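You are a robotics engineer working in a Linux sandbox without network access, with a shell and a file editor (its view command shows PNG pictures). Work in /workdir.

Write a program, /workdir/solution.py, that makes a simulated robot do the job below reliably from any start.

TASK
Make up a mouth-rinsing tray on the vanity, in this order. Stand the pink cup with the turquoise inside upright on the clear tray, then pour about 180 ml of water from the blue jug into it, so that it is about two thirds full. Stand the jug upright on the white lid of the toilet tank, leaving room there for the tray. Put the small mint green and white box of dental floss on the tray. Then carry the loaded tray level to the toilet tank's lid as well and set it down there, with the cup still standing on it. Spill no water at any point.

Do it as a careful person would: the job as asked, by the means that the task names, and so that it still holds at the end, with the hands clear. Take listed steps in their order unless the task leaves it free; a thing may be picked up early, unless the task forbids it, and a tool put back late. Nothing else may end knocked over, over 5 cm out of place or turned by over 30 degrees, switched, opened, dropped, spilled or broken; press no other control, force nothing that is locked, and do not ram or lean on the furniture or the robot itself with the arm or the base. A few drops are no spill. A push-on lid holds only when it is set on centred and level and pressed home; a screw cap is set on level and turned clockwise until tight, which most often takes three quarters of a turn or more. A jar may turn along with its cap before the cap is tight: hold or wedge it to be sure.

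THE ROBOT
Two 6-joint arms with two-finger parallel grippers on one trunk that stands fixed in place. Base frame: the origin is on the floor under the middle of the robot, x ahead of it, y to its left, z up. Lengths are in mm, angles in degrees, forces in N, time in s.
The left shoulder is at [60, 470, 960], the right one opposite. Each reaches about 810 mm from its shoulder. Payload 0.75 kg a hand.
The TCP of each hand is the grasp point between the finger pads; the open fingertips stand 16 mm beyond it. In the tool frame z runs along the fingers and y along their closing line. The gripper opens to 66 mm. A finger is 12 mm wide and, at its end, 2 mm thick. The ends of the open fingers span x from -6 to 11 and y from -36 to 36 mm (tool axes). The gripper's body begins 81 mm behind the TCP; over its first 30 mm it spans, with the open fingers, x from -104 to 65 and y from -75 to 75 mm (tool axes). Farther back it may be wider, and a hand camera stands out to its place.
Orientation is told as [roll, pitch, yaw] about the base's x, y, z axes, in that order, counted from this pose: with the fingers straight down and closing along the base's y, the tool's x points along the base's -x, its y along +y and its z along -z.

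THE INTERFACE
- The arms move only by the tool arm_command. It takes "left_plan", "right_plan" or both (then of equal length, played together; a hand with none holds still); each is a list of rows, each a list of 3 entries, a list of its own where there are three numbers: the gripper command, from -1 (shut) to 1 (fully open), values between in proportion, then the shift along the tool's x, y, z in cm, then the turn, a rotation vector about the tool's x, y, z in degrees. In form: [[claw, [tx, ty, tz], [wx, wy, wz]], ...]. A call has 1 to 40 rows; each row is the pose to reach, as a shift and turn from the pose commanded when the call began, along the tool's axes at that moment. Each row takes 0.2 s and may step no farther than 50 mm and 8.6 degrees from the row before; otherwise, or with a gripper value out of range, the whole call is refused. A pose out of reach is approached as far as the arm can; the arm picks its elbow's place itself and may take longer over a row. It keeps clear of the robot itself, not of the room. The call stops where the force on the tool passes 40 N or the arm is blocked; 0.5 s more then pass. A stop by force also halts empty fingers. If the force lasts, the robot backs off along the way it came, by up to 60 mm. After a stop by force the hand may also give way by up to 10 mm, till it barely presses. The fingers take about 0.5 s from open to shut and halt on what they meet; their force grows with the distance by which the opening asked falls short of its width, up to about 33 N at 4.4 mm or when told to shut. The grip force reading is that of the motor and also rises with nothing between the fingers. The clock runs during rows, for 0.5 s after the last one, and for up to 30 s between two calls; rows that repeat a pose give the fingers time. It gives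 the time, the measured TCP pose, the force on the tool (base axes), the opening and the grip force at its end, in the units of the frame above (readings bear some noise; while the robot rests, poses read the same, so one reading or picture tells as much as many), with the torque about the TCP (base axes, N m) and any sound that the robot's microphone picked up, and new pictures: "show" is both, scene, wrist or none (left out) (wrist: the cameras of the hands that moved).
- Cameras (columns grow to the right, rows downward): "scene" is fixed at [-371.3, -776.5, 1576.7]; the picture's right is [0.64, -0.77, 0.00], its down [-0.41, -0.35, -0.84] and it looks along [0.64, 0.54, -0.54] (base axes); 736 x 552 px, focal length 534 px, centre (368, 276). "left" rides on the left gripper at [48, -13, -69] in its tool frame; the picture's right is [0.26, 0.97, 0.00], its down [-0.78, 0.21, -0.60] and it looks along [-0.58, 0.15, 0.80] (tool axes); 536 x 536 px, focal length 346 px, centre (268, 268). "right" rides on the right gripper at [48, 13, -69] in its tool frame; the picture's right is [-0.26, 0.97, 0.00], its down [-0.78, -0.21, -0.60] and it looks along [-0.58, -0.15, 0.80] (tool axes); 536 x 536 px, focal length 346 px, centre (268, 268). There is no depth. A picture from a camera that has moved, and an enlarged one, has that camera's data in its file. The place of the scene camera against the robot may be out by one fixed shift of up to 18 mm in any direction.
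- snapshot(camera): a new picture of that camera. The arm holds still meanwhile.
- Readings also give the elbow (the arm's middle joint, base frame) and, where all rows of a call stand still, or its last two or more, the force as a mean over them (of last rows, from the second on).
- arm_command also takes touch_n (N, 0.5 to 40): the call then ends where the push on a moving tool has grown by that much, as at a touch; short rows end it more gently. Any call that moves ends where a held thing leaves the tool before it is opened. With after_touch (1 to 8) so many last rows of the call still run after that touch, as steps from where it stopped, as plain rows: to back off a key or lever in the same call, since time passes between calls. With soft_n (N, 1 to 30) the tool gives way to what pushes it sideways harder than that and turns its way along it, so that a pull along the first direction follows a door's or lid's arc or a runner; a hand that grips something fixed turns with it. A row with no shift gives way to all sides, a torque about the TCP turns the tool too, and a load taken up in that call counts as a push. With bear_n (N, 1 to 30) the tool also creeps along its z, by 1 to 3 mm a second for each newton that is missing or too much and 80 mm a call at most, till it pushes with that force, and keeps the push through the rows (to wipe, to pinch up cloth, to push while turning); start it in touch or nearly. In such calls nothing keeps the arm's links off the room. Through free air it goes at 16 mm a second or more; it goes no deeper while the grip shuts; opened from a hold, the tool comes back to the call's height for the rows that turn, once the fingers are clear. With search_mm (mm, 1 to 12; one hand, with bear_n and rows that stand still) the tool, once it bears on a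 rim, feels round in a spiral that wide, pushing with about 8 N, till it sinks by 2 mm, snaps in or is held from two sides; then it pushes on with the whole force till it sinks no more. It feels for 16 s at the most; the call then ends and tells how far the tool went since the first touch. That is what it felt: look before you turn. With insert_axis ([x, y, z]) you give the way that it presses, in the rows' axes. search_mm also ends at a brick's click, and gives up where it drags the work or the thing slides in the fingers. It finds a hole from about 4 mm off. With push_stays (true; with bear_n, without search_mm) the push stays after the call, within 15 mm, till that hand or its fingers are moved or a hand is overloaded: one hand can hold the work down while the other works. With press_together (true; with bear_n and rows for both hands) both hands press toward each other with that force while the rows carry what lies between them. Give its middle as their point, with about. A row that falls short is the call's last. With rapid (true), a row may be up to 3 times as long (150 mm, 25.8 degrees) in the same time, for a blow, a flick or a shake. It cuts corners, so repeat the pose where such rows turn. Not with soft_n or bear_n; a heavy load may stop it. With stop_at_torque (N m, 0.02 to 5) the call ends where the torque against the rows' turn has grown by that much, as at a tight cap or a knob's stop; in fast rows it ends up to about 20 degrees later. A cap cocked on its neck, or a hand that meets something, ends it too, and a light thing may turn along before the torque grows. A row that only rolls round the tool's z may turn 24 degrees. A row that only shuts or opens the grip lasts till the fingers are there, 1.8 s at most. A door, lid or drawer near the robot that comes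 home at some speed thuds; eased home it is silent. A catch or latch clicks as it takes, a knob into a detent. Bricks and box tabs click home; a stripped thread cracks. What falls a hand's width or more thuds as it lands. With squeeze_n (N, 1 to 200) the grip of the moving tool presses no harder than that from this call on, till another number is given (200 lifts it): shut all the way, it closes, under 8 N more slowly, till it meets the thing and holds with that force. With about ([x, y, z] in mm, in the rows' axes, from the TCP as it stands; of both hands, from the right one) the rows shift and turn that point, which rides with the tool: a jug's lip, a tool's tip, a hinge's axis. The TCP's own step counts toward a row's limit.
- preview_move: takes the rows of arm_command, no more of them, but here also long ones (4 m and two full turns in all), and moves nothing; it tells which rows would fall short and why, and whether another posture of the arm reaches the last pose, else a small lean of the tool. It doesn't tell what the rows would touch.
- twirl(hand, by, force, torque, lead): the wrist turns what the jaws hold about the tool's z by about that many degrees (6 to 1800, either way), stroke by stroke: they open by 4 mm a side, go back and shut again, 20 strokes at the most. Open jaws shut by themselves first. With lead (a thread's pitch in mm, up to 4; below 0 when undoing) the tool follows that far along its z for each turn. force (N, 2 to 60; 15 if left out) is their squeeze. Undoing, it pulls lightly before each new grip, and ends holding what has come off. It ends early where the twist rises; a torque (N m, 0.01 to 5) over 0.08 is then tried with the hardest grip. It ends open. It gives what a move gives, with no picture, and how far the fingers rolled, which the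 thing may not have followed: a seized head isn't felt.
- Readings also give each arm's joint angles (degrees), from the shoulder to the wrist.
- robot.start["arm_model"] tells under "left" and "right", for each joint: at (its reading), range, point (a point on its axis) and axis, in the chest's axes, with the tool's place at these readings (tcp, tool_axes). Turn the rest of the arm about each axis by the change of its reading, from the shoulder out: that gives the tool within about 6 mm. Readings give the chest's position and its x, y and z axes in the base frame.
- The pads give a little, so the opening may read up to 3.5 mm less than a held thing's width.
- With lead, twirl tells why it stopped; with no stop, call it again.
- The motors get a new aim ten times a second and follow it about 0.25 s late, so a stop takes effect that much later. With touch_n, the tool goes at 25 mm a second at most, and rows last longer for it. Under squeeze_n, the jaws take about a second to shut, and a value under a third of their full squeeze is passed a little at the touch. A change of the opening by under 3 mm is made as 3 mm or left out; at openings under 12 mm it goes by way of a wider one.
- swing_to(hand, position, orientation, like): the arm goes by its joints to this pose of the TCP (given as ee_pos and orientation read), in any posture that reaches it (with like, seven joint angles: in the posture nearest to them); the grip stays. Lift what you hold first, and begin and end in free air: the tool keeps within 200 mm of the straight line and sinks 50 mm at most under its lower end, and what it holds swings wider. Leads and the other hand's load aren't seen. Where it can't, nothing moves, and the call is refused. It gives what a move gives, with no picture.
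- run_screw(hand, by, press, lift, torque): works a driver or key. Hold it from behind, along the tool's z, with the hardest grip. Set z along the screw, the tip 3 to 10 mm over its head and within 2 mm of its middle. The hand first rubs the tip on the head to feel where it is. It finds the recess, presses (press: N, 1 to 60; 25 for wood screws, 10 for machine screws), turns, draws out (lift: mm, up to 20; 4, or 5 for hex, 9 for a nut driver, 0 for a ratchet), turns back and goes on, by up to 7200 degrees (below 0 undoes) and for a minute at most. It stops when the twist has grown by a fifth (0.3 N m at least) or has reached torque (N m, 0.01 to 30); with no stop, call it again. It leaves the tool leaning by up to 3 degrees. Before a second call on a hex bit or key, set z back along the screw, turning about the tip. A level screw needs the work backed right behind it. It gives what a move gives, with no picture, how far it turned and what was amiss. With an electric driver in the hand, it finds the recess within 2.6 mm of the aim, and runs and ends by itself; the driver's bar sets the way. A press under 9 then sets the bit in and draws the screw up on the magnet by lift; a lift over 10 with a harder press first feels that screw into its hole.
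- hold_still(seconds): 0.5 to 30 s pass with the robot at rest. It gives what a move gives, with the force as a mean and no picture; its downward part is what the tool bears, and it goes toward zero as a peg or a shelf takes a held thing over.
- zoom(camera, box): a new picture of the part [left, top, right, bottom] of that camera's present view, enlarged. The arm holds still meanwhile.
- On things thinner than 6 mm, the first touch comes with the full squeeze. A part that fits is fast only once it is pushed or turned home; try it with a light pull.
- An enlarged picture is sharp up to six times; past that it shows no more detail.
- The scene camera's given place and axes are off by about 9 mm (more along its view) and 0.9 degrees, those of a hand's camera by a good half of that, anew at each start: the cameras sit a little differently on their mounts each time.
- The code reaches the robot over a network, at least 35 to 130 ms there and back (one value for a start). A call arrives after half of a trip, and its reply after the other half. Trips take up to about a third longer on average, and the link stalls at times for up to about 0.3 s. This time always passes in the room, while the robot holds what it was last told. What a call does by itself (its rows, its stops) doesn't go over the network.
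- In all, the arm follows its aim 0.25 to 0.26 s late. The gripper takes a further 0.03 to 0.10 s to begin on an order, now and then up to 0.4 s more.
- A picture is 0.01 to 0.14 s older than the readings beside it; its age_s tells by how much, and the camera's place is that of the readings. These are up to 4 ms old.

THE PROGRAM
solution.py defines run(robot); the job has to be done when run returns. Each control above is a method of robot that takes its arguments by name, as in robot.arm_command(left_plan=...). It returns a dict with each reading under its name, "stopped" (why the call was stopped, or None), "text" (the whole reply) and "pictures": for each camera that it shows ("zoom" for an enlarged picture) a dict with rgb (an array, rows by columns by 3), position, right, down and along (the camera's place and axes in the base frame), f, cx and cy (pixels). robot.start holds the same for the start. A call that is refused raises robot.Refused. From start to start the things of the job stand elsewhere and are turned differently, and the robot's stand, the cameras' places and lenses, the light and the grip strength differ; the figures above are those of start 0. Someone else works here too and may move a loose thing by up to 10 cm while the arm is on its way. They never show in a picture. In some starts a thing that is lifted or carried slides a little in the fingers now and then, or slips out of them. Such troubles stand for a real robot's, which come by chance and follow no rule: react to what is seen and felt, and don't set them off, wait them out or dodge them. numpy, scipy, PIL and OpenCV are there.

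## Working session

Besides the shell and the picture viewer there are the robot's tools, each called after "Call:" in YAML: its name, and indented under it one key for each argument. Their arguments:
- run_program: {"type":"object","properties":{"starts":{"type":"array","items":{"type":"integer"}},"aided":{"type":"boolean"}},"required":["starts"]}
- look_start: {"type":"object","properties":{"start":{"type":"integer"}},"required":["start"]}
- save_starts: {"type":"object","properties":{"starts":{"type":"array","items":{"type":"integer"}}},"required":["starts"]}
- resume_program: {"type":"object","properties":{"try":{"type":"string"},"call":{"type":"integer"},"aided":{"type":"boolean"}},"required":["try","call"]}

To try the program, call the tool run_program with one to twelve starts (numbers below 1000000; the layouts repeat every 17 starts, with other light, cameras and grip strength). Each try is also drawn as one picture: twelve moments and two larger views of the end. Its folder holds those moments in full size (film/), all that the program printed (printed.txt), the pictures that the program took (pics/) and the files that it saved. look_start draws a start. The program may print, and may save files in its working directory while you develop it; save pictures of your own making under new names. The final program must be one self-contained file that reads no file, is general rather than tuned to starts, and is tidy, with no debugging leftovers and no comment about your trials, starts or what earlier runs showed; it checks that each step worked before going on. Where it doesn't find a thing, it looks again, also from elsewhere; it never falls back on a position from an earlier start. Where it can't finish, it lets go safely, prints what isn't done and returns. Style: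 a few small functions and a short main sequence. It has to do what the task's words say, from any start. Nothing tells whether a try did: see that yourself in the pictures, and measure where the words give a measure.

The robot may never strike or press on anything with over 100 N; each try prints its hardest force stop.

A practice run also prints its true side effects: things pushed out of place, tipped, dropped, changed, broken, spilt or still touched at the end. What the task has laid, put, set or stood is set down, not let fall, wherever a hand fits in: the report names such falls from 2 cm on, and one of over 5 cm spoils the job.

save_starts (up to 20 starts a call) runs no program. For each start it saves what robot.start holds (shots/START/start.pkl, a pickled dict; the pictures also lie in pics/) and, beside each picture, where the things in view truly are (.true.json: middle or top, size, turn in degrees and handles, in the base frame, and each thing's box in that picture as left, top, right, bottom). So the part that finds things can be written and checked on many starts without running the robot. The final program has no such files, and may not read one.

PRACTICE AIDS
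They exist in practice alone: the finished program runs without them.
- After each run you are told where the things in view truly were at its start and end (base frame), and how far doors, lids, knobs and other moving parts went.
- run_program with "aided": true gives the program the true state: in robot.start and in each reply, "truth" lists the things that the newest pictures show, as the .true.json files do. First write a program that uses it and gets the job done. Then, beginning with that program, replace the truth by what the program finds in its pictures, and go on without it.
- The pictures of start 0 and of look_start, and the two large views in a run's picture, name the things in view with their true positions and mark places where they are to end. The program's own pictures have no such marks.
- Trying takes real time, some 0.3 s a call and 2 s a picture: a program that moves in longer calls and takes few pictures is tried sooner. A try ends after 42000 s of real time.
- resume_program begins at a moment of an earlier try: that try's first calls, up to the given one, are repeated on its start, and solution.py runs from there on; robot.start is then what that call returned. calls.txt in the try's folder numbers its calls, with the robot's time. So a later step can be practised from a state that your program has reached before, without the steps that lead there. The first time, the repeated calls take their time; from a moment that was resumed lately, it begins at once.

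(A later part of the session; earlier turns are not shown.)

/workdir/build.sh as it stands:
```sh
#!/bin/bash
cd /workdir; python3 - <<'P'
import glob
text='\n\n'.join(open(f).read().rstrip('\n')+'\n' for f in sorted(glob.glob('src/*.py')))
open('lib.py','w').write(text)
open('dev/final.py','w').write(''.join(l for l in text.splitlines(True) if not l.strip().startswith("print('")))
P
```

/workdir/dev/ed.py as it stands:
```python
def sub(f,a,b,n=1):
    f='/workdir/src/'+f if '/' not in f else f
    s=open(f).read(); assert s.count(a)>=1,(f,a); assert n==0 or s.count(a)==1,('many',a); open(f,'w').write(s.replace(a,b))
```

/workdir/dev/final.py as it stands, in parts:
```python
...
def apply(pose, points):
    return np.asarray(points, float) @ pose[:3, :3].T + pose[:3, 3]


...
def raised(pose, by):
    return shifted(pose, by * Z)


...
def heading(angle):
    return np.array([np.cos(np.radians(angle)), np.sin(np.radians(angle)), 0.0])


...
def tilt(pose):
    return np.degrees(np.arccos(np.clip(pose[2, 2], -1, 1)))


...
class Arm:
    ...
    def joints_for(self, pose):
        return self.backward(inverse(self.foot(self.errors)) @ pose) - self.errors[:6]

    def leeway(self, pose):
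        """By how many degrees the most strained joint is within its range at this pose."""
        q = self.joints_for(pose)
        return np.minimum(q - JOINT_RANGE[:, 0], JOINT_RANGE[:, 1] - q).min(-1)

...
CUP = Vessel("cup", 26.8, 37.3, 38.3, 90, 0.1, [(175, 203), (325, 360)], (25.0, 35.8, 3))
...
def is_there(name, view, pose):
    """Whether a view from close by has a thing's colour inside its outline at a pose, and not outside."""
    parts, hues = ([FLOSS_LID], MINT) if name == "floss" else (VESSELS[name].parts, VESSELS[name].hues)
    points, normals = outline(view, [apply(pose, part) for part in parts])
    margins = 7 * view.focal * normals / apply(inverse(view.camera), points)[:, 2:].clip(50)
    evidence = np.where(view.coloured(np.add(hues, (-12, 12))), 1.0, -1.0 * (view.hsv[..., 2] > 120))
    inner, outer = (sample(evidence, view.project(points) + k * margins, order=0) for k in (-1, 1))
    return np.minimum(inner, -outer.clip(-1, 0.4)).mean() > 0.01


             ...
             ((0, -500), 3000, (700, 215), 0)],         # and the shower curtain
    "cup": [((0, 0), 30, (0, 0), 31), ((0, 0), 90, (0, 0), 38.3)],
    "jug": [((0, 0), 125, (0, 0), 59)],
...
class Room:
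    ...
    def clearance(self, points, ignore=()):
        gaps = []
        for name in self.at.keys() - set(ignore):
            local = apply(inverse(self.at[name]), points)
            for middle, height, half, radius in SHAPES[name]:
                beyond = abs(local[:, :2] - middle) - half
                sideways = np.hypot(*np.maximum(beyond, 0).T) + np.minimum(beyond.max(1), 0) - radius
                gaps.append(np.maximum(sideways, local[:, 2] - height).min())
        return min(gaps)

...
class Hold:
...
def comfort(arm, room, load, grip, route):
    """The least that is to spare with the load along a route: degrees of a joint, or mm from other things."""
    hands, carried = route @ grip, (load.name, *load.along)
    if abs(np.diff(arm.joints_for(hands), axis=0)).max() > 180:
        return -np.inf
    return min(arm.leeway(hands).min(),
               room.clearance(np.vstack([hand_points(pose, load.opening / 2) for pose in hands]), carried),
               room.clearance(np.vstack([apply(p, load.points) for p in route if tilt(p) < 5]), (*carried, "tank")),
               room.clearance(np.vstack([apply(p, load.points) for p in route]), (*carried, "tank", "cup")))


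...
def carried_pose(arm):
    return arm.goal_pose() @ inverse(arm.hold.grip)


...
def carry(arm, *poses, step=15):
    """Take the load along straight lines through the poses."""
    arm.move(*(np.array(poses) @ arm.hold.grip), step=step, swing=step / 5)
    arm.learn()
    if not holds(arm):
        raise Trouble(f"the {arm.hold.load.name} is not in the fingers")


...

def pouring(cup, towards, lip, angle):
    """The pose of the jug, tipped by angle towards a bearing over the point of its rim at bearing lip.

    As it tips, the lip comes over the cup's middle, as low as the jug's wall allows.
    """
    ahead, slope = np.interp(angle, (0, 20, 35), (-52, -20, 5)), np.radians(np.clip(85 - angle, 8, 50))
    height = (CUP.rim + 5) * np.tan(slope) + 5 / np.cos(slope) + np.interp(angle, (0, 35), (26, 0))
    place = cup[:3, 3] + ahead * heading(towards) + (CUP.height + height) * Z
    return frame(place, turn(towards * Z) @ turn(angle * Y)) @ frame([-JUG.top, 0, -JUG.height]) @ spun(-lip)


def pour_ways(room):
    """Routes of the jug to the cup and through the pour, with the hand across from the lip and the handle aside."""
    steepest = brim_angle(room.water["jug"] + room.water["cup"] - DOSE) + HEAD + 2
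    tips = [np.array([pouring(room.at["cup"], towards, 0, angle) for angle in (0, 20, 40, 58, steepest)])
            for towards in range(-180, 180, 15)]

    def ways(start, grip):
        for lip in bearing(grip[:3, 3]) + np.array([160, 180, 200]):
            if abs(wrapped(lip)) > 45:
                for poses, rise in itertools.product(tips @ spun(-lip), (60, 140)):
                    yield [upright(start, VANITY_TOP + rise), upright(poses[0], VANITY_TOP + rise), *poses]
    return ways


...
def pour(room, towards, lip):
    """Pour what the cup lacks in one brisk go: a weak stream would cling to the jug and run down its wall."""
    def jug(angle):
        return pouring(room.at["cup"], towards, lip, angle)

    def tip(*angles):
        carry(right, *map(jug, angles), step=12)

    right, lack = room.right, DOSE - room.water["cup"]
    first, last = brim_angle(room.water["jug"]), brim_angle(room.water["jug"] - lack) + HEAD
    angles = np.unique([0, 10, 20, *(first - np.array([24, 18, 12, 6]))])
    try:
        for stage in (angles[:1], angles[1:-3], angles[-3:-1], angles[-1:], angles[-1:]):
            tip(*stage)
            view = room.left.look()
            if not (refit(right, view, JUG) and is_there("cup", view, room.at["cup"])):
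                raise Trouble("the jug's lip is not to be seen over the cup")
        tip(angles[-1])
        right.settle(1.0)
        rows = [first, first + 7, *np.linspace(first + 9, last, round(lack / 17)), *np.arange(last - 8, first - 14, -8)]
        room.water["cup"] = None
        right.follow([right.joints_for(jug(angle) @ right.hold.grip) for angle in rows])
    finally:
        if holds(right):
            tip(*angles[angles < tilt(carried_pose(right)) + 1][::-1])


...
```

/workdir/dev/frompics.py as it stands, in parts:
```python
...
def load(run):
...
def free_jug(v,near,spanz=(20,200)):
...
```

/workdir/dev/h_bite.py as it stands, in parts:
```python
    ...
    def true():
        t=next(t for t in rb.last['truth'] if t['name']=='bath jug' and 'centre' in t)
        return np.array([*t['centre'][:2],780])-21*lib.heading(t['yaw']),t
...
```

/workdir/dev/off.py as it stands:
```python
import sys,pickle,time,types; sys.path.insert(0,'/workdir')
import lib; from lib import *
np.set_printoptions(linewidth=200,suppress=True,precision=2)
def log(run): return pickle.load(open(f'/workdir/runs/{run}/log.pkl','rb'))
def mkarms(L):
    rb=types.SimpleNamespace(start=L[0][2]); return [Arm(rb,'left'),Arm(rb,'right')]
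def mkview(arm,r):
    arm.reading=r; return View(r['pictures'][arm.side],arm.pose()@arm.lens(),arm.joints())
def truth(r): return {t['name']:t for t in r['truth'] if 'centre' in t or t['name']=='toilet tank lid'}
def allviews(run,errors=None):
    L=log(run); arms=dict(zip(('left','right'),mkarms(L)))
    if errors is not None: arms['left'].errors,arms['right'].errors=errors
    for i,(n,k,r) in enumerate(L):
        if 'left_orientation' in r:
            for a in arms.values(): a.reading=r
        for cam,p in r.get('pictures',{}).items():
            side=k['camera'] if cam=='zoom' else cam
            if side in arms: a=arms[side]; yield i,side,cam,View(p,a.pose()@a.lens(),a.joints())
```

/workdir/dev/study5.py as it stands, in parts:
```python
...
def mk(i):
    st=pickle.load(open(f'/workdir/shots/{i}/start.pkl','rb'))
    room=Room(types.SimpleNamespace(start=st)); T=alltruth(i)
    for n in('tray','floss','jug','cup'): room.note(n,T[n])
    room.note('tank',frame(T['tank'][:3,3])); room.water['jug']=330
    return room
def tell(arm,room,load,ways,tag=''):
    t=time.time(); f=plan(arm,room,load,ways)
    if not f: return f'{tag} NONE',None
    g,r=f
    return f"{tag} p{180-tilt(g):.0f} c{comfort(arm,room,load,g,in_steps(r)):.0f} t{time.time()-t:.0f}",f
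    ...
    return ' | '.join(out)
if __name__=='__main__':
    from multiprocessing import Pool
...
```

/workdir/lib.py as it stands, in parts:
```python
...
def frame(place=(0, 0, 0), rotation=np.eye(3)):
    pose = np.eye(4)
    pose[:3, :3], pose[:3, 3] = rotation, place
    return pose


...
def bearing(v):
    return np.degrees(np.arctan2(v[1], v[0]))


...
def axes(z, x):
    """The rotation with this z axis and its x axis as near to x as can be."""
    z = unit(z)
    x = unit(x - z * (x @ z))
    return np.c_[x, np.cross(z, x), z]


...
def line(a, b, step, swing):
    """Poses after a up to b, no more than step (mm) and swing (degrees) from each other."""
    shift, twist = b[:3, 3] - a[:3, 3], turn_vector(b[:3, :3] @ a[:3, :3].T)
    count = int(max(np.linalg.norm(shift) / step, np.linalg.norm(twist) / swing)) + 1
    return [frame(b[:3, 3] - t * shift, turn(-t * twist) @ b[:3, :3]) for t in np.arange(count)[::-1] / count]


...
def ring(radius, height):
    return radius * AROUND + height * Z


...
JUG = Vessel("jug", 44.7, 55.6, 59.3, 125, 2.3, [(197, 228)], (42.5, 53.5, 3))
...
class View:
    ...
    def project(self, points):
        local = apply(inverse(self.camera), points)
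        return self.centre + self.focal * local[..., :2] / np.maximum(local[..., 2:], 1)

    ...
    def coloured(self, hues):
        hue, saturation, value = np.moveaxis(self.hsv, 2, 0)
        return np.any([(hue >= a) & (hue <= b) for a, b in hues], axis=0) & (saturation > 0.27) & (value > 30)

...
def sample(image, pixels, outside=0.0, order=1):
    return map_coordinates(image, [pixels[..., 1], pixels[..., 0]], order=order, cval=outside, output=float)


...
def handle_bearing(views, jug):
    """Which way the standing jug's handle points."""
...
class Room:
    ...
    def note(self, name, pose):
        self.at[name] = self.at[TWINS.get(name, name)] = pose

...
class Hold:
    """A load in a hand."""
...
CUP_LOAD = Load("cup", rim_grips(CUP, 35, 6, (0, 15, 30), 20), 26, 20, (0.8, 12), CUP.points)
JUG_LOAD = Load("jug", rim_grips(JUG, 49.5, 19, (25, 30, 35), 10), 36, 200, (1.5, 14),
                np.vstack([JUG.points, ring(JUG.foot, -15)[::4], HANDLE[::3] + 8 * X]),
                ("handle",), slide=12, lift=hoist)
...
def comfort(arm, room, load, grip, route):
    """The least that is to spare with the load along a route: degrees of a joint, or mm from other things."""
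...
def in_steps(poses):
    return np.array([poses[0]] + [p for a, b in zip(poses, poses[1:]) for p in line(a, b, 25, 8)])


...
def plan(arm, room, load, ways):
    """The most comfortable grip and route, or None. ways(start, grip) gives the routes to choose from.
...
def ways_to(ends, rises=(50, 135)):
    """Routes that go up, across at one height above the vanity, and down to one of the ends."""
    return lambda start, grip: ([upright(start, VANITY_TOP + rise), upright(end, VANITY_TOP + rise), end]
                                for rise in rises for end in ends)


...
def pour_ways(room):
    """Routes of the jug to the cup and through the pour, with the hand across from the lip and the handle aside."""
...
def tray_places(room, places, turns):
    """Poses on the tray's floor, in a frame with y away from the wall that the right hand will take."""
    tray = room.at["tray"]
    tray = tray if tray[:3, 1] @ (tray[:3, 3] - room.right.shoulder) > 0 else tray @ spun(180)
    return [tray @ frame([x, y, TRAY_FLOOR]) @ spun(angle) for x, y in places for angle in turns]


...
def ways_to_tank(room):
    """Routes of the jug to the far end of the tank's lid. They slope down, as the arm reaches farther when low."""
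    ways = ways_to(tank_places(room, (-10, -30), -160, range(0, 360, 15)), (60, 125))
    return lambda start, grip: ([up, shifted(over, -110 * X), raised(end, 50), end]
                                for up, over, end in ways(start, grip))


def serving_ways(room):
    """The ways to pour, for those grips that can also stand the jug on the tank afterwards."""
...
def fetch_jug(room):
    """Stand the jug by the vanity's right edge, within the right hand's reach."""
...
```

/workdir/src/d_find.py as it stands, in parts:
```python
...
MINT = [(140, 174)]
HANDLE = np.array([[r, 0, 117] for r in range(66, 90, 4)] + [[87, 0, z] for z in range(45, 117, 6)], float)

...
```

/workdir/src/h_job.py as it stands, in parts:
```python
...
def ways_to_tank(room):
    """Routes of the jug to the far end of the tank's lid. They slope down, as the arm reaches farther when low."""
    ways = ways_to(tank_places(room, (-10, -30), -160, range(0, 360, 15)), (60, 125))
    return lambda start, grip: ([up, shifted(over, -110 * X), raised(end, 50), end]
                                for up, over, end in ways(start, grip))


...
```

```bash
cd /workdir/dev && python3 - <<'P'
from ed import sub
sub('d_find.py','''    """Whether a view from close by has a thing's colour inside its outline at a pose, and not outside."""''','''    """Whether a close view has a thing's colour inside its outline at a pose and not outside, as far as it shows."""''')
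sub('d_find.py','.mean() > 0.01','.mean() > -0.005')
sub('f_grip.py','''    """The least that is to spare with the load along a route: degrees of a joint, or mm from other things."""
''','''    """The least that is to spare with the load along a route: degrees of a joint, or mm from other things.

    Only a tipped load may come close over the cup; an upright one passes beside it or well above.
    """
''')
sub('f_grip.py','''    return min(arm.leeway(hands).min(),
''','''    low = np.vstack([apply(raised(pose, -35), load.points) for pose in route if tilt(pose) < 5])
    return min(arm.leeway(hands).min(),
''')
sub('f_grip.py','''               room.clearance(np.vstack([apply(p, load.points) for p in route if tilt(p) < 5]), (*carried, "tank")),
               room.clearance(np.vstack([apply(p, load.points) for p in route]), (*carried, "tank", "cup")))''','''               room.clearance(np.vstack([apply(pose, load.points) for pose in route]), (*carried, "tank", "cup")),
               room.clearance(low, (*carried, *(room.at.keys() - {"cup"}))))''')
sub('e_plan.py','return min(gaps)','return min(gaps, default=np.inf)')
sub('e_plan.py','"cup": [((0, 0), 30, (0, 0), 31), ((0, 0), 90, (0, 0), 38.3)]','"cup": [((0, 0), 90, (0, 0), 38.3)]')
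sub('g_pour.py','def pouring(cup, towards, lip, angle):','def pouring(cup, towards, lip, angle, running=0.0):')
sub('g_pour.py','''    As it tips, the lip comes over the cup's middle, as low as the jug's wall allows.
''','''    As it tips, the lip comes over the cup's middle and, near the angle running, as low as the jug's wall allows.
''')
sub('g_pour.py','''    place = cup[:3, 3] + ahead * heading(towards) + (CUP.height + height) * Z
''','''    spare = np.interp(running - angle, (6, 24), (0, 16))
    place = cup[:3, 3] + ahead * heading(towards) + (CUP.height + height + spare) * Z
''')
sub('g_pour.py','pouring(room.at["cup"], towards, 0, angle) for angle','pouring(room.at["cup"], towards, 0, angle, steepest) for angle')
sub('g_pour.py','(60, 140)','(70, 140)')
sub('g_pour.py','''    def jug(angle):
        return pouring(room.at["cup"], towards, lip, angle)

    def tip(*angles):
        carry(right, *map(jug, angles), step=12)
''','''    def jugs(tips, running):
        return [pouring(room.at["cup"], towards, lip, angle, running) for angle in tips]
''')
sub('g_pour.py','            tip(*stage)\n','            carry(right, *jugs(stage, first), step=12)\n')
sub('g_pour.py','        tip(angles[-1])\n','        carry(right, *jugs(angles[-1:], first), step=12)\n')
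sub('g_pour.py','''        rows = [first, first + 7, *np.linspace(first + 9, last, round(lack / 17)), *np.arange(last - 8, first - 14, -8)]
''','''        forth = jugs([first, first + 7, *np.linspace(first + 9, last, round(lack / 17))], first)
        back = jugs(np.arange(last - 8, first - 14, -8), last)
''')
sub('g_pour.py','[right.joints_for(jug(angle) @ right.hold.grip) for angle in rows]','[right.joints_for(jug @ right.hold.grip) for jug in forth + back]')
sub('g_pour.py','            tip(*angles[angles < tilt(carried_pose(right)) + 1][::-1])','            carry(right, *jugs(angles[angles < tilt(carried_pose(right)) + 1][::-1], last), step=12)')
P
cd .. && ./build.sh && awk 'length>120' dev/final.py; diff dev/final_038.py dev/final.py; python3 dev/study7.py
```

```text
669c669
<     """Whether a view from close by has a thing's colour inside its outline at a pose, and not outside."""
---
>     """Whether a close view has a thing's colour inside its outline at a pose and not outside, as far as it shows."""
675c675
<     return np.minimum(inner, -outer.clip(-1, 0.4)).mean() > 0.01
---
>     return np.minimum(inner, -outer.clip(-1, 0.4)).mean() > -0.005
735c735
<     "cup": [((0, 0), 30, (0, 0), 31), ((0, 0), 90, (0, 0), 38.3)],
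---
>     "cup": [((0, 0), 90, (0, 0), 38.3)],
793c793
<         return min(gaps)
---
>         return min(gaps, default=np.inf)
1024c1024,1027
<     """The least that is to spare with the load along a route: degrees of a joint, or mm from other things."""
---
>     """The least that is to spare with the load along a route: degrees of a joint, or mm from other things.
> 
>     Only a tipped load may come close over the cup; an upright one passes beside it or well above.
>     """
1027a1031
>     low = np.vstack([apply(raised(pose, -35), load.points) for pose in route if tilt(pose) < 5])
1030,1031c1034,1035
<                room.clearance(np.vstack([apply(p, load.points) for p in route if tilt(p) < 5]), (*carried, "tank")),
<                room.clearance(np.vstack([apply(p, load.points) for p in route]), (*carried, "tank", "cup")))
---
>                room.clearance(np.vstack([apply(pose, load.points) for pose in route]), (*carried, "tank", "cup")),
>                room.clearance(low, (*carried, *(room.at.keys() - {"cup"}))))
1211c1215
< def pouring(cup, towards, lip, angle):
---
> def pouring(cup, towards, lip, angle, running=0.0):
1214c1218
<     As it tips, the lip comes over the cup's middle, as low as the jug's wall allows.
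---
>     As it tips, the lip comes over the cup's middle and, near the angle running, as low as the jug's wall allows.
1218c1222,1223
<     place = cup[:3, 3] + ahead * heading(towards) + (CUP.height + height) * Z
---
>     spare = np.interp(running - angle, (6, 24), (0, 16))
>     place = cup[:3, 3] + ahead * heading(towards) + (CUP.height + height + spare) * Z
1225c1230
<     tips = [np.array([pouring(room.at["cup"], towards, 0, angle) for angle in (0, 20, 40, 58, steepest)])
---
>     tips = [np.array([pouring(room.at["cup"], towards, 0, angle, steepest) for angle in (0, 20, 40, 58, steepest)])
1231c1236
<                 for poses, rise in itertools.product(tips @ spun(-lip), (60, 140)):
---
>                 for poses, rise in itertools.product(tips @ spun(-lip), (70, 140)):
1254,1258c1259,1260
<     def jug(angle):
<         return pouring(room.at["cup"], towards, lip, angle)
< 
<     def tip(*angles):
<         carry(right, *map(jug, angles), step=12)
---
>     def jugs(tips, running):
>         return [pouring(room.at["cup"], towards, lip, angle, running) for angle in tips]
1265c1267
<             tip(*stage)
---
>             carry(right, *jugs(stage, first), step=12)
1269c1271
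<         tip(angles[-1])
---
>         carry(right, *jugs(angles[-1:], first), step=12)
1271c1273,1274
<         rows = [first, first + 7, *np.linspace(first + 9, last, round(lack / 17)), *np.arange(last - 8, first - 14, -8)]
---
>         forth = jugs([first, first + 7, *np.linspace(first + 9, last, round(lack / 17))], first)
>         back = jugs(np.arange(last - 8, first - 14, -8), last)
1273c1276
<         right.follow([right.joints_for(jug(angle) @ right.hold.grip) for angle in rows])
---
>         right.follow([right.joints_for(jug @ right.hold.grip) for jug in forth + back])
1276c1279
<             tip(*angles[angles < tilt(carried_pose(right)) + 1][::-1])
---
>             carry(right, *jugs(angles[angles < tilt(carried_pose(right)) + 1][::-1], last), step=12)
0 | FETCH left t0 p35 at-163 c2 q[41.96 66.27] S 11.2 11.4 11.4 11.5 11.6 11.6 11.7 11.8 11.8 11.9 12.0 12.0 12.1 12.0 | to [521. -47.] hb -99 | right t0 p25 at-122 c2 q[46.42 54.5 ] S 11.1 11.2 10.5 9.1 9.0 10.5 10.5 9.8 9.2 9.2 9.3 | stow p25 c15 t0 q[41.79 75.42] t136
1 | right t0 p35 at-74 c2 q[39.38 71.04] S 10.9 11.1 9.8 10.0 10.0 8.3 8.4 8.5 8.8 9.2 9.6 | stow p35 c16 t0 q[40.51 81.71] t7
2 | right t0 p35 at-77 c2 q[36.71 75.93] S 10.6 10.8 9.6 9.8 9.9 7.4 7.4 7.6 8.0 8.4 8.9 | stow p35 c16 t0 q[41.29 80.18] t14
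3 | right t0 p30 at-76 c13 q[40.76 66.61] S 11.0 11.2 10.0 9.8 9.8 7.5 7.6 7.7 8.1 8.5 8.9 | stow p30 c15 t0 q[40.77 79.12] t3
4 | FETCH left t1 p30 at-165 c15 q[43.12 62.24] S 11.2 11.4 11.4 11.4 11.4 11.4 11.4 11.4 11.4 11.4 11.4 11.4 11.4 11.3 | to [506.   3.] hb 106 | right t0 p35 at-103 c1 q[49.27 52.48] S 11.5 11.5 10.6 9.2 9.0 10.9 10.9 10.5 10.3 10.3 10.5 | stow p35 c15 t0 q[43.96 74.97] t54
5 | right t0 p35 at-74 c2 q[39.38 71.04] S 10.9 11.1 9.8 10.0 10.0 8.3 8.4 8.5 8.8 9.2 9.6 | stow p35 c16 t0 q[40.51 81.71] t6
6 | right t0 p35 at-74 c2 q[39.38 71.04] S 10.9 11.1 9.8 10.0 10.0 8.3 8.4 8.5 8.8 9.2 9.6 | stow p35 c16 t0 q[40.51 81.71] t7
7 | FETCH left t1 p25 at79 c14 q[41.11 64.37] S 11.0 11.1 11.1 11.1 11.1 11.1 11.1 11.1 11.1 11.1 11.1 11.1 11.1 11.0 | to [491.   3.] hb -160 | right t0 p35 at-109 c0 q[49.73 51.61] S 11.4 11.5 10.7 9.1 8.9 10.3 10.4 10.0 9.9 10.0 10.2 | stow p35 c16 t0 q[39.42 83.84] t21
8 | right t0 p25 at-120 c3 q[42.45 61.9 ] S 10.8 10.9 10.2 9.3 9.3 9.5 9.6 9.4 9.6 9.9 10.3 | stow p25 c16 t0 q[41.78 75.44] t13
9 | right t0 p35 at-74 c2 q[39.38 71.04] S 10.9 11.1 9.8 10.0 10.0 8.3 8.4 8.5 8.8 9.2 9.6 | stow p35 c16 t0 q[40.51 81.71] t7
10 | FETCH right t1 p25 at166 c20 q[38.94 68.34] S 10.8 10.9 10.9 10.9 10.9 10.9 10.9 10.9 10.9 10.9 10.9 10.9 10.9 10.8 | to [521. -47.] hb 117 | right t0 p30 at-94 c2 q[39.39 69.12] S 10.7 10.9 9.9 9.7 9.7 10.0 10.0 9.4 9.1 9.1 9.2 | stow p30 c16 t0 q[41.81 77.12] t169
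11 | FETCH left t1 p25 at79 c14 q[41.11 64.37] S 11.0 11.1 11.1 11.1 11.1 11.1 11.1 11.1 11.1 11.1 11.1 11.1 11.1 11.0 | to [491.   3.] hb -160 | right t0 p35 at-109 c0 q[49.73 51.61] S 11.4 11.5 10.7 9.1 8.9 10.3 10.4 10.0 9.9 10.0 10.2 | stow p35 c16 t0 q[39.42 83.84] t21
12 | FETCH left t1 p35 at69 c9 q[46.87 57.05] S 11.7 11.8 11.8 11.8 11.8 11.8 11.8 11.8 11.8 11.8 11.8 11.8 11.8 11.7 | to [541.   3.] hb 160 | right t0 p30 at-86 c0 q[48.82 51.52] S 11.7 11.8 10.6 9.5 9.3 9.2 9.3 9.4 9.7 10.1 10.5 | stow p30 c16 t0 q[46.91 67.21] t54
13 | no way to take the jug
14 | FETCH left t4 p30 at173 c15 q[40.16 67.72] S 10.7 10.9 10.9 11.0 11.0 11.0 11.1 11.1 11.2 11.2 11.3 11.3 11.4 11.3 | to [506.   3.] hb 134 | right t0 p35 at-110 c0 q[50.   51.08] S 11.5 11.6 10.7 9.2 9.0 8.5 8.6 9.1 9.8 10.4 10.9 | stow p35 c15 t0 q[39.98 82.75] t49
15 | no way to take the jug
16 | FETCH left t1 p25 at79 c14 q[41.11 64.37] S 11.0 11.1 11.1 11.1 11.1 11.1 11.1 11.1 11.1 11.1 11.1 11.1 11.1 11.0 | to [491.   3.] hb -160 | right t0 p35 at-109 c0 q[49.73 51.61] S 11.4 11.5 10.7 9.1 8.9 10.3 10.4 10.0 9.9 10.0 10.2 | stow p35 c16 t0 q[39.42 83.84] t20
```

```bash
cd /workdir && timeout 560 python3 dev/t_early.py | cut -c1-300
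```

```text
multiprocessing.pool.RemoteTraceback: 
"""
Traceback (most recent call last):
  File "/workdir/dev/t_early.py", line 43, in one
    return ' '.join(out+[early(room,right,JUG_LOAD,f)])
                         ~~~~~^^^^^^^^^^^^^^^^^^^^^^^
  File "/workdir/dev/t_early.py", line 17, in early
    s=str(np.array(out[0]+out[1])*100)
                   ~~~~~~^~~~~~~
TypeError: can only concatenate list (not "str") to list
"""

The above exception was the direct cause of the following exception:

Traceback (most recent call last):
  File "/workdir/dev/t_early.py", line 46, in <module>
    for r in Pool(2).imap(one,map(int,sys.argv[1:]) if sys.argv[1:] else range(17)): print(r)
             ~~~~~~~~~~~~^^^^^^^^^^^^^^^^^^^^^^^^^^^^^^^^^^^^^^^^^^^^^^^^^^^^^^^^^^
TypeError: can only concatenate list (not "str") to list
```

```bash
cd /workdir/dev && cat > t_handle.py <<'P'
from frompics import *
ims=[]
for run,ns in (('039_start7005',(136,202,171,175)),('039_start7006',(143,163))):
    room,V=load(run)
    for n in ns:
        v=V[n]; p=free_jug(v,(500,-50) if '7005' in run else (280,60),(0,70))[0]
        best=None
        for hb in handle_bearing([v],p)+np.arange(-8,9):
            P=frame(p[:3,3],axes(p[:3,2],heading(hb)))
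            s=sample(cv2.distanceTransform(v.coloured(JUG.hues).astype(np.uint8),cv2.DIST_L2,3),v.project(apply(P,[[90,0,z] for z in range(60,105,5)]))).mean()
            if best is None or s>best[0]: best=s,P
        P=best[1]; r,z=np.meshgrid(np.arange(30,120,.25),np.arange(135,0,-.25))
        px=v.project(apply(P,np.dstack([r,0*r,z]))); im=np.dstack([sample(v.rgb[...,k],px) for k in (2,1,0)]).clip(0,255).astype(np.uint8)
        for zz in range(10,130,10): cv2.line(im,(0,int((135-zz)*4)),(360,int((135-zz)*4)),(0,0,255) if zz==30 else (90,90,90),1)
        for rr in range(40,120,10): cv2.line(im,(int((rr-30)*4),0),(int((rr-30)*4),540),(0,0,255) if rr==100 else (90,90,90),1)
        ims.append(im)
cv2.imwrite('/workdir/pics/m.png',cv2.resize(np.hstack(ims),None,fx=.85,fy=.85))
P
python3 t_handle.py; python3 - <<'P'
import json
for t in json.load(open('/workdir/shots/7005/pics/000_scene.true.json')):
    if 'jug' in str(t): print(t)
P
```

```text
misfit 2.1579770803414244
misfit 1.7881853203115587
```

View /workdir/pics/m.png

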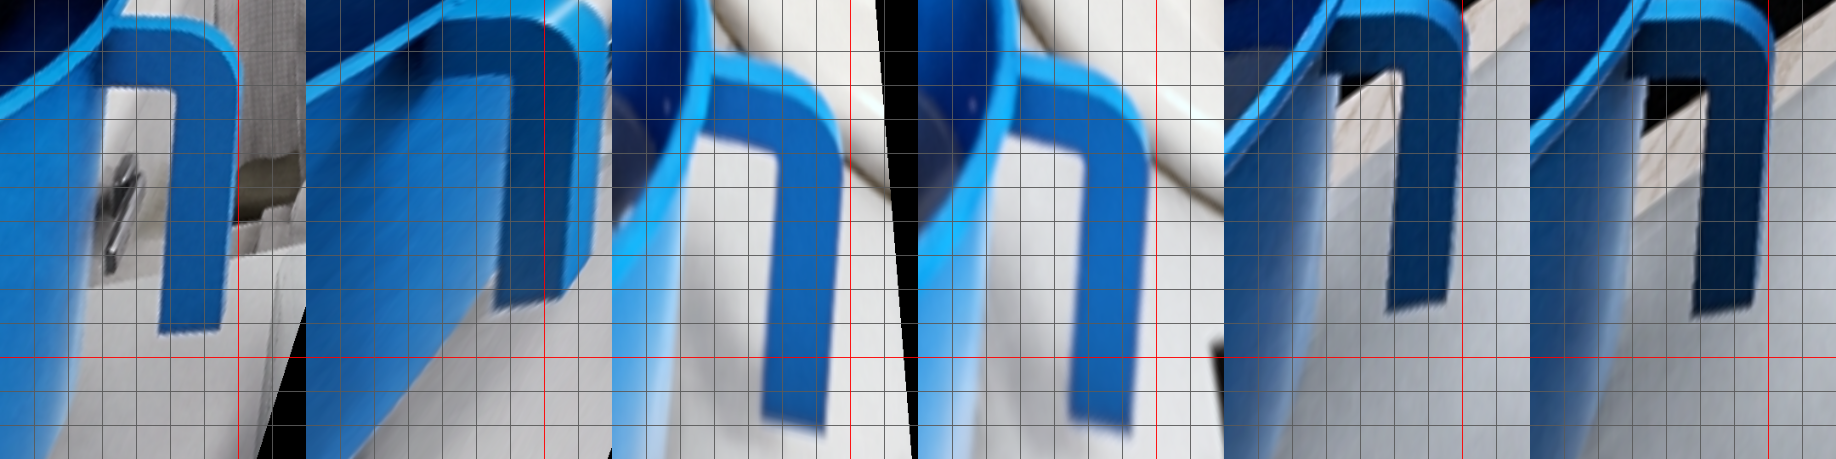

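```bash
cd /workdir && cp dev/final_038.py lib.py && cat > dev/study10.py <<'P'
import sys; sys.path[:0]=['/workdir/dev']
from study5 import *
import lib
lib.print=lambda *a:None
BODY=np.vstack([ring(44.7+10.9*h/121,h) for h in range(0,122,6)]); HND=np.array([[r+6*(z-33)/90,0,z] for r in (77,85,94) for z in range(33,125,6)])
def near(room,poses,P,sag):
    c=room.at['cup']; L=np.vstack([apply(p,P) for p in poses])-c[:3,3]; side=np.hypot(L[:,0],L[:,1])-38.3; up=L[:,2]-90
    return f"side{side[up<sag].min(initial=99):.0f}/over{up[side<5].min(initial=99):.0f}"
def fine(r): return [r[0]]+[p for a,b in zip(r,r[1:]) for p in line(a,b,5,2)]
def parts(room,r): return f"H {near(room,fine(r),HND,12)} B {near(room,fine(r),BODY,12)}"
def one(i):
    room=mk(i); room.water['jug']=355; left,right=room.left,room.right; out=[str(i)]; t=time.time()
    s,f=tell(left,room,CUP_LOAD,ways_to(tray_places(room,[(35,7)],range(0,360,20))),'cup'); room.note('cup',f[1][-1])
    f=plan(right,room,JUG_LOAD,serving_ways(room))
    if not f:
        def take(arm,room,load,ways):
            f=plan(arm,room,load,ways); out.append('FETCH '+parts(room,f[1])); arm.hold=Hold(load,f[0],0,{}); arm.goal=arm.joints_for(f[1][1]@f[0])
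        def put(arm,room,route): arm.hold=None; room.note('jug',route[-1])
        lib.take,lib.put=take,put
        try: lib.fetch_jug(room)
        except Trouble as e: return ' | '.join(out+[str(e)])
        f=plan(right,room,JUG_LOAD,serving_ways(room))
    g,r=f; out.append(f"p{180-tilt(g):.0f} c{comfort(right,room,JUG_LOAD,g,in_steps(r)):.0f} q{right.joints_for(r[0]@g)[1:3]} hoist z{r[[1,5,10,15],2,3]-780} "+parts(room,r[:16]))
    right.hold=Hold(JUG_LOAD,g,0,{}); right.goal=right.joints_for(r[15]@g); del room.at['jug'],room.at['handle']
    r=plan(right,room,JUG_LOAD,pour_ways(room))[1]; out.append(f'to pour tw{bearing(r[-1][:,2]):.0f} z{r[1][2,3]-780:.0f} '+parts(room,r[:4])); right.goal=right.joints_for(r[3]@g)
    r=plan(right,room,JUG_LOAD,ways_to_tank(room))[1]; out.append(f'stow z{r[1][2,3]-780:.0f} '+parts(room,r))
    return ' | '.join(out)
if __name__=='__main__':
    from multiprocessing import Pool
    for r in Pool(2).imap(one,map(int,sys.argv[1:]) if sys.argv[1:] else range(17)): print(r)
P
python3 dev/study10.py
```

```text
0 | p35 c11 q[42. 66.] hoist z[ 41.  46. 116. 199.] H side64/over99 B side58/over95 | to pour tw-15 z140 H side93/over99 B side20/over46 | stow z125 H side93/over99 B side20/over31
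1 | p25 c9 q[43. 61.] hoist z[ 41.  46. 117. 208.] H side19/over99 B side63/over99 | to pour tw135 z140 H side69/over79 B side20/over46 | stow z60 H side69/over99 B side20/over99
2 | p25 c12 q[41. 64.] hoist z[ 41.  46. 116. 194.] H side99/over99 B side63/over99 | to pour tw-60 z140 H side99/over99 B side20/over46 | stow z125 H side99/over64 B side20/over31
3 | p25 c9 q[43. 61.] hoist z[ 41.  46. 117. 208.] H side55/over99 B side70/over99 | to pour tw135 z140 H side69/over79 B side20/over99 | stow z60 H side69/over99 B side20/over99
4 | p35 c9 q[44. 62.] hoist z[ 41.  46. 117. 220.] H side99/over99 B side63/over99 | to pour tw-45 z140 H side99/over99 B side20/over46 | stow z125 H side99/over64 B side20/over31
5 | p25 c9 q[43. 61.] hoist z[ 41.  46. 117. 208.] H side19/over99 B side63/over99 | to pour tw135 z140 H side69/over79 B side20/over46 | stow z60 H side69/over99 B side20/over99
6 | p25 c9 q[43. 61.] hoist z[ 41.  46. 117. 208.] H side19/over99 B side63/over99 | to pour tw135 z140 H side69/over79 B side20/over46 | stow z60 H side69/over99 B side20/over99
7 | p35 c4 q[48. 55.] hoist z[ 41.  47. 119. 255.] H side19/over99 B side64/over99 | to pour tw135 z140 H side49/over99 B side20/over46 | stow z60 H side49/over99 B side20/over99
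8 | p25 c10 q[38. 70.] hoist z[ 41.  46. 114. 163.] H side99/over99 B side65/over99 | to pour tw-15 z140 H side99/over99 B side20/over46 | stow z125 H side99/over99 B side20/over31
9 | p25 c9 q[43. 61.] hoist z[ 41.  46. 117. 208.] H side19/over99 B side63/over99 | to pour tw135 z140 H side69/over79 B side20/over46 | stow z60 H side69/over99 B side20/over99
10 | p30 c10 q[38. 72.] hoist z[ 40.  45. 114. 162.] H side99/over99 B side60/over86 | to pour tw0 z140 H side99/over99 B side20/over46 | stow z60 H side41/over99 B side11/over80
11 | p35 c4 q[48. 55.] hoist z[ 41.  47. 119. 255.] H side19/over99 B side64/over99 | to pour tw135 z140 H side49/over99 B side20/over46 | stow z60 H side49/over99 B side20/over99
12 | FETCH H side27/over99 B side38/over99 | p30 c11 q[42. 65.] hoist z[ 41.  46. 116. 197.] H side27/over99 B side38/over90 | to pour tw-15 z140 H side99/over79 B side20/over46 | stow z125 H side99/over99 B side20/over31
13 | p35 c5 q[48. 56.] hoist z[ 41.  47. 119. 254.] H side19/over99 B side64/over99 | to pour tw135 z140 H side49/over79 B side20/over46 | stow z60 H side49/over99 B side20/over99
14 | FETCH H side63/over99 B side38/over99 | p30 c11 q[41. 67.] hoist z[ 41.  46. 116. 187.] H side63/over99 B side38/over83 | to pour tw-15 z140 H side99/over79 B side20/over46 | stow z125 H side99/over99 B side20/over31
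15 | FETCH H side99/over99 B side38/over99 | p35 c6 q[47. 57.] hoist z[ 41.  46. 119. 247.] H side99/over99 B side38/over99 | to pour tw-30 z140 H side69/over99 B side20/over46 | stow z125 H side69/over99 B side20/over31
16 | p35 c4 q[48. 55.] hoist z[ 41.  47. 119. 255.] H side19/over99 B side64/over99 | to pour tw135 z140 H side49/over99 B side20/over46 | stow z60 H side49/over99 B side20/over99
```

```bash
cd /workdir/dev && python3 - <<'P'
from ed import sub
sub('f_grip.py','raised(pose, -35)','raised(pose, -18)')
sub('d_find.py','range(45, 117, 6)','range(39, 117, 6)')
sub('h_job.py','(60, 125)','(70, 135)')
P
cd .. && ./build.sh && python3 dev/study10.py && python3 dev/study7.py
```

```text
0 | p35 c12 q[42. 67.] hoist z[ 41.  46. 116. 198.] H side63/over99 B side58/over97 | to pour tw-45 z140 H side82/over79 B side22/over46 | stow z135 H side82/over99 B side22/over41
1 | p30 c11 q[41. 67.] hoist z[ 41.  46. 116. 189.] H side19/over99 B side64/over91 | to pour tw135 z140 H side53/over79 B side22/over46 | stow z70 H side53/over99 B side22/over99
2 | p25 c13 q[41. 64.] hoist z[ 41.  46. 116. 194.] H side99/over99 B side63/over99 | to pour tw-45 z140 H side99/over99 B side22/over46 | stow z135 H side99/over74 B side22/over41
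3 | p30 c13 q[41. 67.] hoist z[ 41.  46. 116. 189.] H side55/over99 B side89/over99 | to pour tw135 z140 H side53/over79 B side22/over99 | stow z70 H side53/over99 B side22/over99
4 | p35 c11 q[44. 62.] hoist z[ 41.  46. 117. 220.] H side99/over99 B side63/over99 | to pour tw-45 z140 H side99/over99 B side22/over46 | stow z135 H side99/over74 B side22/over41
5 | p30 c11 q[41. 67.] hoist z[ 41.  46. 116. 189.] H side19/over99 B side64/over91 | to pour tw135 z140 H side53/over79 B side22/over46 | stow z70 H side53/over99 B side22/over99
6 | p30 c11 q[41. 67.] hoist z[ 41.  46. 116. 189.] H side19/over99 B side64/over91 | to pour tw135 z140 H side53/over79 B side22/over46 | stow z70 H side53/over99 B side22/over99
7 | p35 c4 q[48. 55.] hoist z[ 41.  47. 119. 255.] H side19/over99 B side64/over99 | to pour tw135 z140 H side49/over99 B side22/over46 | stow z70 H side49/over99 B side22/over99
8 | p25 c13 q[38. 70.] hoist z[ 41.  46. 114. 163.] H side99/over99 B side65/over99 | to pour tw-45 z140 H side99/over99 B side22/over46 | stow z135 H side99/over74 B side22/over41
9 | p30 c11 q[41. 67.] hoist z[ 41.  46. 116. 189.] H side19/over99 B side64/over91 | to pour tw135 z140 H side53/over79 B side22/over46 | stow z70 H side53/over99 B side22/over99
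10 | p35 c13 q[37. 76.] hoist z[ 40.  45. 112. 160.] H side99/over99 B side60/over99 | to pour tw-45 z140 H side99/over99 B side22/over46 | stow z135 H side99/over74 B side22/over41
11 | p35 c4 q[48. 55.] hoist z[ 41.  47. 119. 255.] H side19/over99 B side64/over99 | to pour tw135 z140 H side49/over99 B side22/over46 | stow z70 H side49/over99 B side22/over99
12 | FETCH H side52/over99 B side38/over99 | p30 c13 q[41. 65.] hoist z[ 41.  46. 116. 194.] H side37/over99 B side38/over87 | to pour tw-30 z140 H side99/over99 B side22/over46 | stow z135 H side99/over99 B side22/over41
13 | p35 c5 q[48. 56.] hoist z[ 41.  47. 119. 254.] H side19/over99 B side64/over99 | to pour tw135 z140 H side49/over79 B side22/over46 | stow z70 H side49/over99 B side22/over99
14 | FETCH H side63/over99 B side38/over99 | p30 c13 q[41. 67.] hoist z[ 41.  46. 116. 187.] H side63/over99 B side38/over83 | to pour tw-30 z140 H side99/over79 B side22/over46 | stow z135 H side99/over99 B side22/over41
15 | FETCH H side99/over99 B side38/over99 | p35 c6 q[47. 57.] hoist z[ 41.  46. 119. 247.] H side99/over99 B side38/over99 | to pour tw-30 z140 H side69/over99 B side22/over46 | stow z135 H side69/over99 B side22/over41
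16 | p35 c4 q[48. 55.] hoist z[ 41.  47. 119. 255.] H side19/over99 B side64/over99 | to pour tw135 z140 H side49/over99 B side22/over46 | stow z70 H side49/over99 B side22/over99
0 | right t0 p35 at160 c12 q[41.75 66.66] S 11.2 11.3 10.4 9.9 9.9 10.1 10.1 9.5 9.1 9.1 9.2 | stow p35 c8 t0 q[40.9  80.95] t5
1 | right t0 p30 at-76 c11 q[40.76 66.61] S 11.0 11.2 10.0 9.8 9.8 8.5 8.6 8.6 8.9 9.3 9.7 | stow p30 c18 t0 q[40.77 79.12] t4
2 | right t0 p25 at150 c13 q[41.34 63.95] S 11.0 11.2 10.4 9.7 9.7 9.9 9.9 9.1 8.6 8.5 8.6 | stow p25 c8 t1 q[41.78 75.43] t8
3 | right t0 p30 at-76 c13 q[40.76 66.61] S 11.0 11.2 10.0 9.8 9.8 7.5 7.6 7.7 8.1 8.5 8.9 | stow p30 c20 t0 q[40.77 79.12] t3
4 | right t0 p35 at145 c11 q[44.05 62.36] S 11.4 11.6 10.6 9.9 9.8 10.7 10.7 10.2 9.9 9.9 10.0 | stow p35 c8 t0 q[39.51 83.66] t5
5 | right t0 p30 at-76 c11 q[40.76 66.61] S 11.0 11.2 10.0 9.8 9.8 8.5 8.6 8.6 8.9 9.3 9.7 | stow p30 c18 t0 q[40.77 79.12] t4
6 | right t0 p30 at-76 c11 q[40.76 66.61] S 11.0 11.2 10.0 9.8 9.8 8.5 8.6 8.6 8.9 9.3 9.7 | stow p30 c18 t0 q[40.77 79.12] t4
7 | right t0 p35 at-74 c4 q[47.73 55.41] S 11.7 11.8 10.5 9.7 9.6 9.1 9.2 9.4 9.8 10.1 10.5 | stow p35 c20 t0 q[39.06 84.54] t3
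8 | right t0 p25 at146 c13 q[38.   70.04] S 10.7 10.8 10.1 9.8 9.8 10.1 10.1 9.5 9.2 9.2 9.4 | stow p25 c8 t0 q[41.96 75.1 ] t6
9 | right t0 p30 at-76 c11 q[40.76 66.61] S 11.0 11.2 10.0 9.8 9.8 8.5 8.6 8.6 8.9 9.3 9.7 | stow p30 c18 t0 q[40.77 79.12] t3
10 | right t0 p35 at146 c13 q[36.93 75.52] S 10.7 10.9 9.9 9.9 9.9 9.4 9.5 8.9 8.5 8.6 8.7 | stow p35 c8 t0 q[40.9  80.95] t6
11 | right t0 p35 at-74 c4 q[47.73 55.41] S 11.7 11.8 10.5 9.7 9.6 9.1 9.2 9.4 9.8 10.1 10.5 | stow p35 c20 t0 q[39.06 84.54] t3
12 | FETCH left t4 p30 at76 c5 q[48.13 52.83] S 11.7 11.8 11.8 11.7 11.7 11.7 11.6 11.6 11.5 11.5 11.5 11.4 11.4 11.3 | to [496.   3.] hb -140 | right t0 p30 at161 c13 q[41.37 65.49] S 11.1 11.2 10.4 9.8 9.8 10.2 10.3 10.0 9.9 10.1 10.3 | stow p30 c8 t0 q[47.52 66.02] t7
13 | right t0 p35 at-74 c5 q[47.66 55.56] S 11.7 11.8 10.5 9.7 9.6 9.2 9.3 9.2 9.5 9.8 10.1 | stow p35 c20 t0 q[48.1  66.84] t1
14 | FETCH left t1 p25 at165 c14 q[40.2  66.04] S 10.8 10.9 10.9 10.9 10.9 11.0 11.0 11.0 11.0 11.0 11.0 11.1 11.1 11.0 | to [491.   3.] hb 114 | right t0 p30 at165 c13 q[40.61 66.89] S 11.0 11.2 10.3 9.8 9.8 10.0 10.1 9.9 9.9 10.1 10.4 | stow p30 c8 t0 q[40.26 80.1 ] t17
15 | FETCH left t0 p35 at70 c14 q[40.44 69.09] S 11.1 11.2 11.3 11.3 11.3 11.4 11.4 11.5 11.5 11.5 11.6 11.6 11.6 11.5 | to [541.   3.] hb -94 | right t0 p35 at155 c6 q[46.93 56.92] S 11.7 11.8 10.8 9.7 9.6 10.6 10.6 10.4 10.5 10.7 10.9 | stow p35 c8 t0 q[46.33 70.32] t11
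16 | right t0 p35 at-74 c4 q[47.73 55.41] S 11.7 11.8 10.5 9.7 9.6 9.1 9.2 9.4 9.8 10.1 10.5 | stow p35 c20 t0 q[39.06 84.54] t3
```

```bash
cd /workdir && timeout 560 python3 dev/t_early.py | cut -c1-300
```

```text
0 [85. 79.] | pour tw-45 q[ 25. 101.] c13 stow c8 q63 | pour tw-45 q[27. 98.] c13 stow c8 q57 BACK [] | pour tw-45 q[31. 95.] c1 stow c8 q56
1 [85. 86.] | pour tw135 q[37. 84.] c13 stow c18 q77 | pour tw120 q[47. 63.] c13 stow c20 q74 BACK [] | pour tw135 q[42. 71.] c-3 stow c10 q67
2 [82. 67.] | pour tw-45 q[ 21. 104.] c13 stow c8 q59 | pour tw-45 q[ 24. 106.] c13 stow c8 q64 BACK [30, 60] | pour tw135 q[54. 40.] c-3 stow c-3 q45
3 [85. 86.] | pour tw135 q[32. 94.] c15 stow c20 q77 | pour tw135 q[33. 90.] c14 stow c16 q74 BACK [0, -30] | pour tw120 q[43. 68.] c-3 stow c20 q67
4 [82. 64.] | pour tw-45 q[34. 95.] c11 stow c8 q55 | pour tw-30 q[38. 77.] c11 stow c8 q57 BACK [] | pour tw-30 q[43. 67.] c-2 stow c1 q41
5 [85. 86.] | pour tw135 q[37. 84.] c13 stow c18 q77 | pour tw120 q[47. 63.] c13 stow c20 q74 BACK [] | pour tw135 q[42. 71.] c-3 stow c10 q67
6 [85. 86.] | pour tw135 q[37. 84.] c13 stow c18 q77 | pour tw120 q[47. 63.] c13 stow c20 q74 BACK [] | pour tw135 q[42. 71.] c-3 stow c10 q67
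7 [86. 82.] | pour tw135 q[45. 72.] c4 stow c20 q83 | pour tw135 q[46. 68.] c4 stow c20 q80 BACK [] | pour tw135 q[50. 57.] c4 stow c20 q76
8 [81. 65.] | pour tw-45 q[29. 97.] c13 stow c8 q59 | pour tw-30 q[37. 76.] c13 stow c8 q60 BACK [0, 30, 60] NOPOUR [19.  8. 29. 29. 32. 33. 34. 28.] [ 53.  41.  48.  -1.  77. -18.]
9 [85. 86.] | pour tw135 q[37. 84.] c13 stow c18 q77 | pour tw120 q[47. 63.] c13 stow c20 q74 BACK [] | pour tw135 q[42. 71.] c-3 stow c10 q67
10 [81. 72.] | pour tw-45 q[ 23. 106.] c13 stow c8 q74 | pour tw-45 q[ 24. 103.] c13 stow c8 q69 BACK [0, 30, 60] | pour tw-75 q[ 20. 116.] c-0 NOSTOW
11 [86. 82.] | pour tw135 q[45. 72.] c4 stow c20 q83 | pour tw135 q[46. 68.] c4 stow c20 q80 BACK [] | pour tw135 q[50. 57.] c4 stow c20 q76
12 FETCH [88. 86.] [88. 88.] | pour tw-30 q[38. 77.] c13 stow c8 q59 | pour tw-30 q[41. 77.] c13 stow c8 q59 BACK [] | pour tw-30 q[44. 68.] c-3 stow c7 q47
13 [86. 86.] | pour tw135 q[39. 83.] c5 stow c20 q65 | pour tw135 q[40. 79.] c5 stow c16 q60 BACK [] | pour tw135 q[43. 71.] c5 stow c9 q49
14 FETCH [86. 89.] [88. 90.] | pour tw-30 q[40. 80.] c13 stow c8 q63 | pour tw-30 q[42. 75.] c13 stow c8 q57 BACK [] | pour tw-30 q[45. 66.] c-2 stow c2 q42
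15 FETCH [86. 88.] [85. 88.] | pour tw-30 q[43. 68.] c6 stow c8 q57 | pour tw-30 q[46. 63.] c6 stow c8 q50 BACK [] | pour tw-30 q[51. 56.] c2 stow c3 q43
16 [86. 82.] | pour tw135 q[45. 72.] c4 stow c20 q83 | pour tw135 q[46. 68.] c4 stow c20 q80 BACK [] | pour tw135 q[50. 57.] c4 stow c20 q76
```

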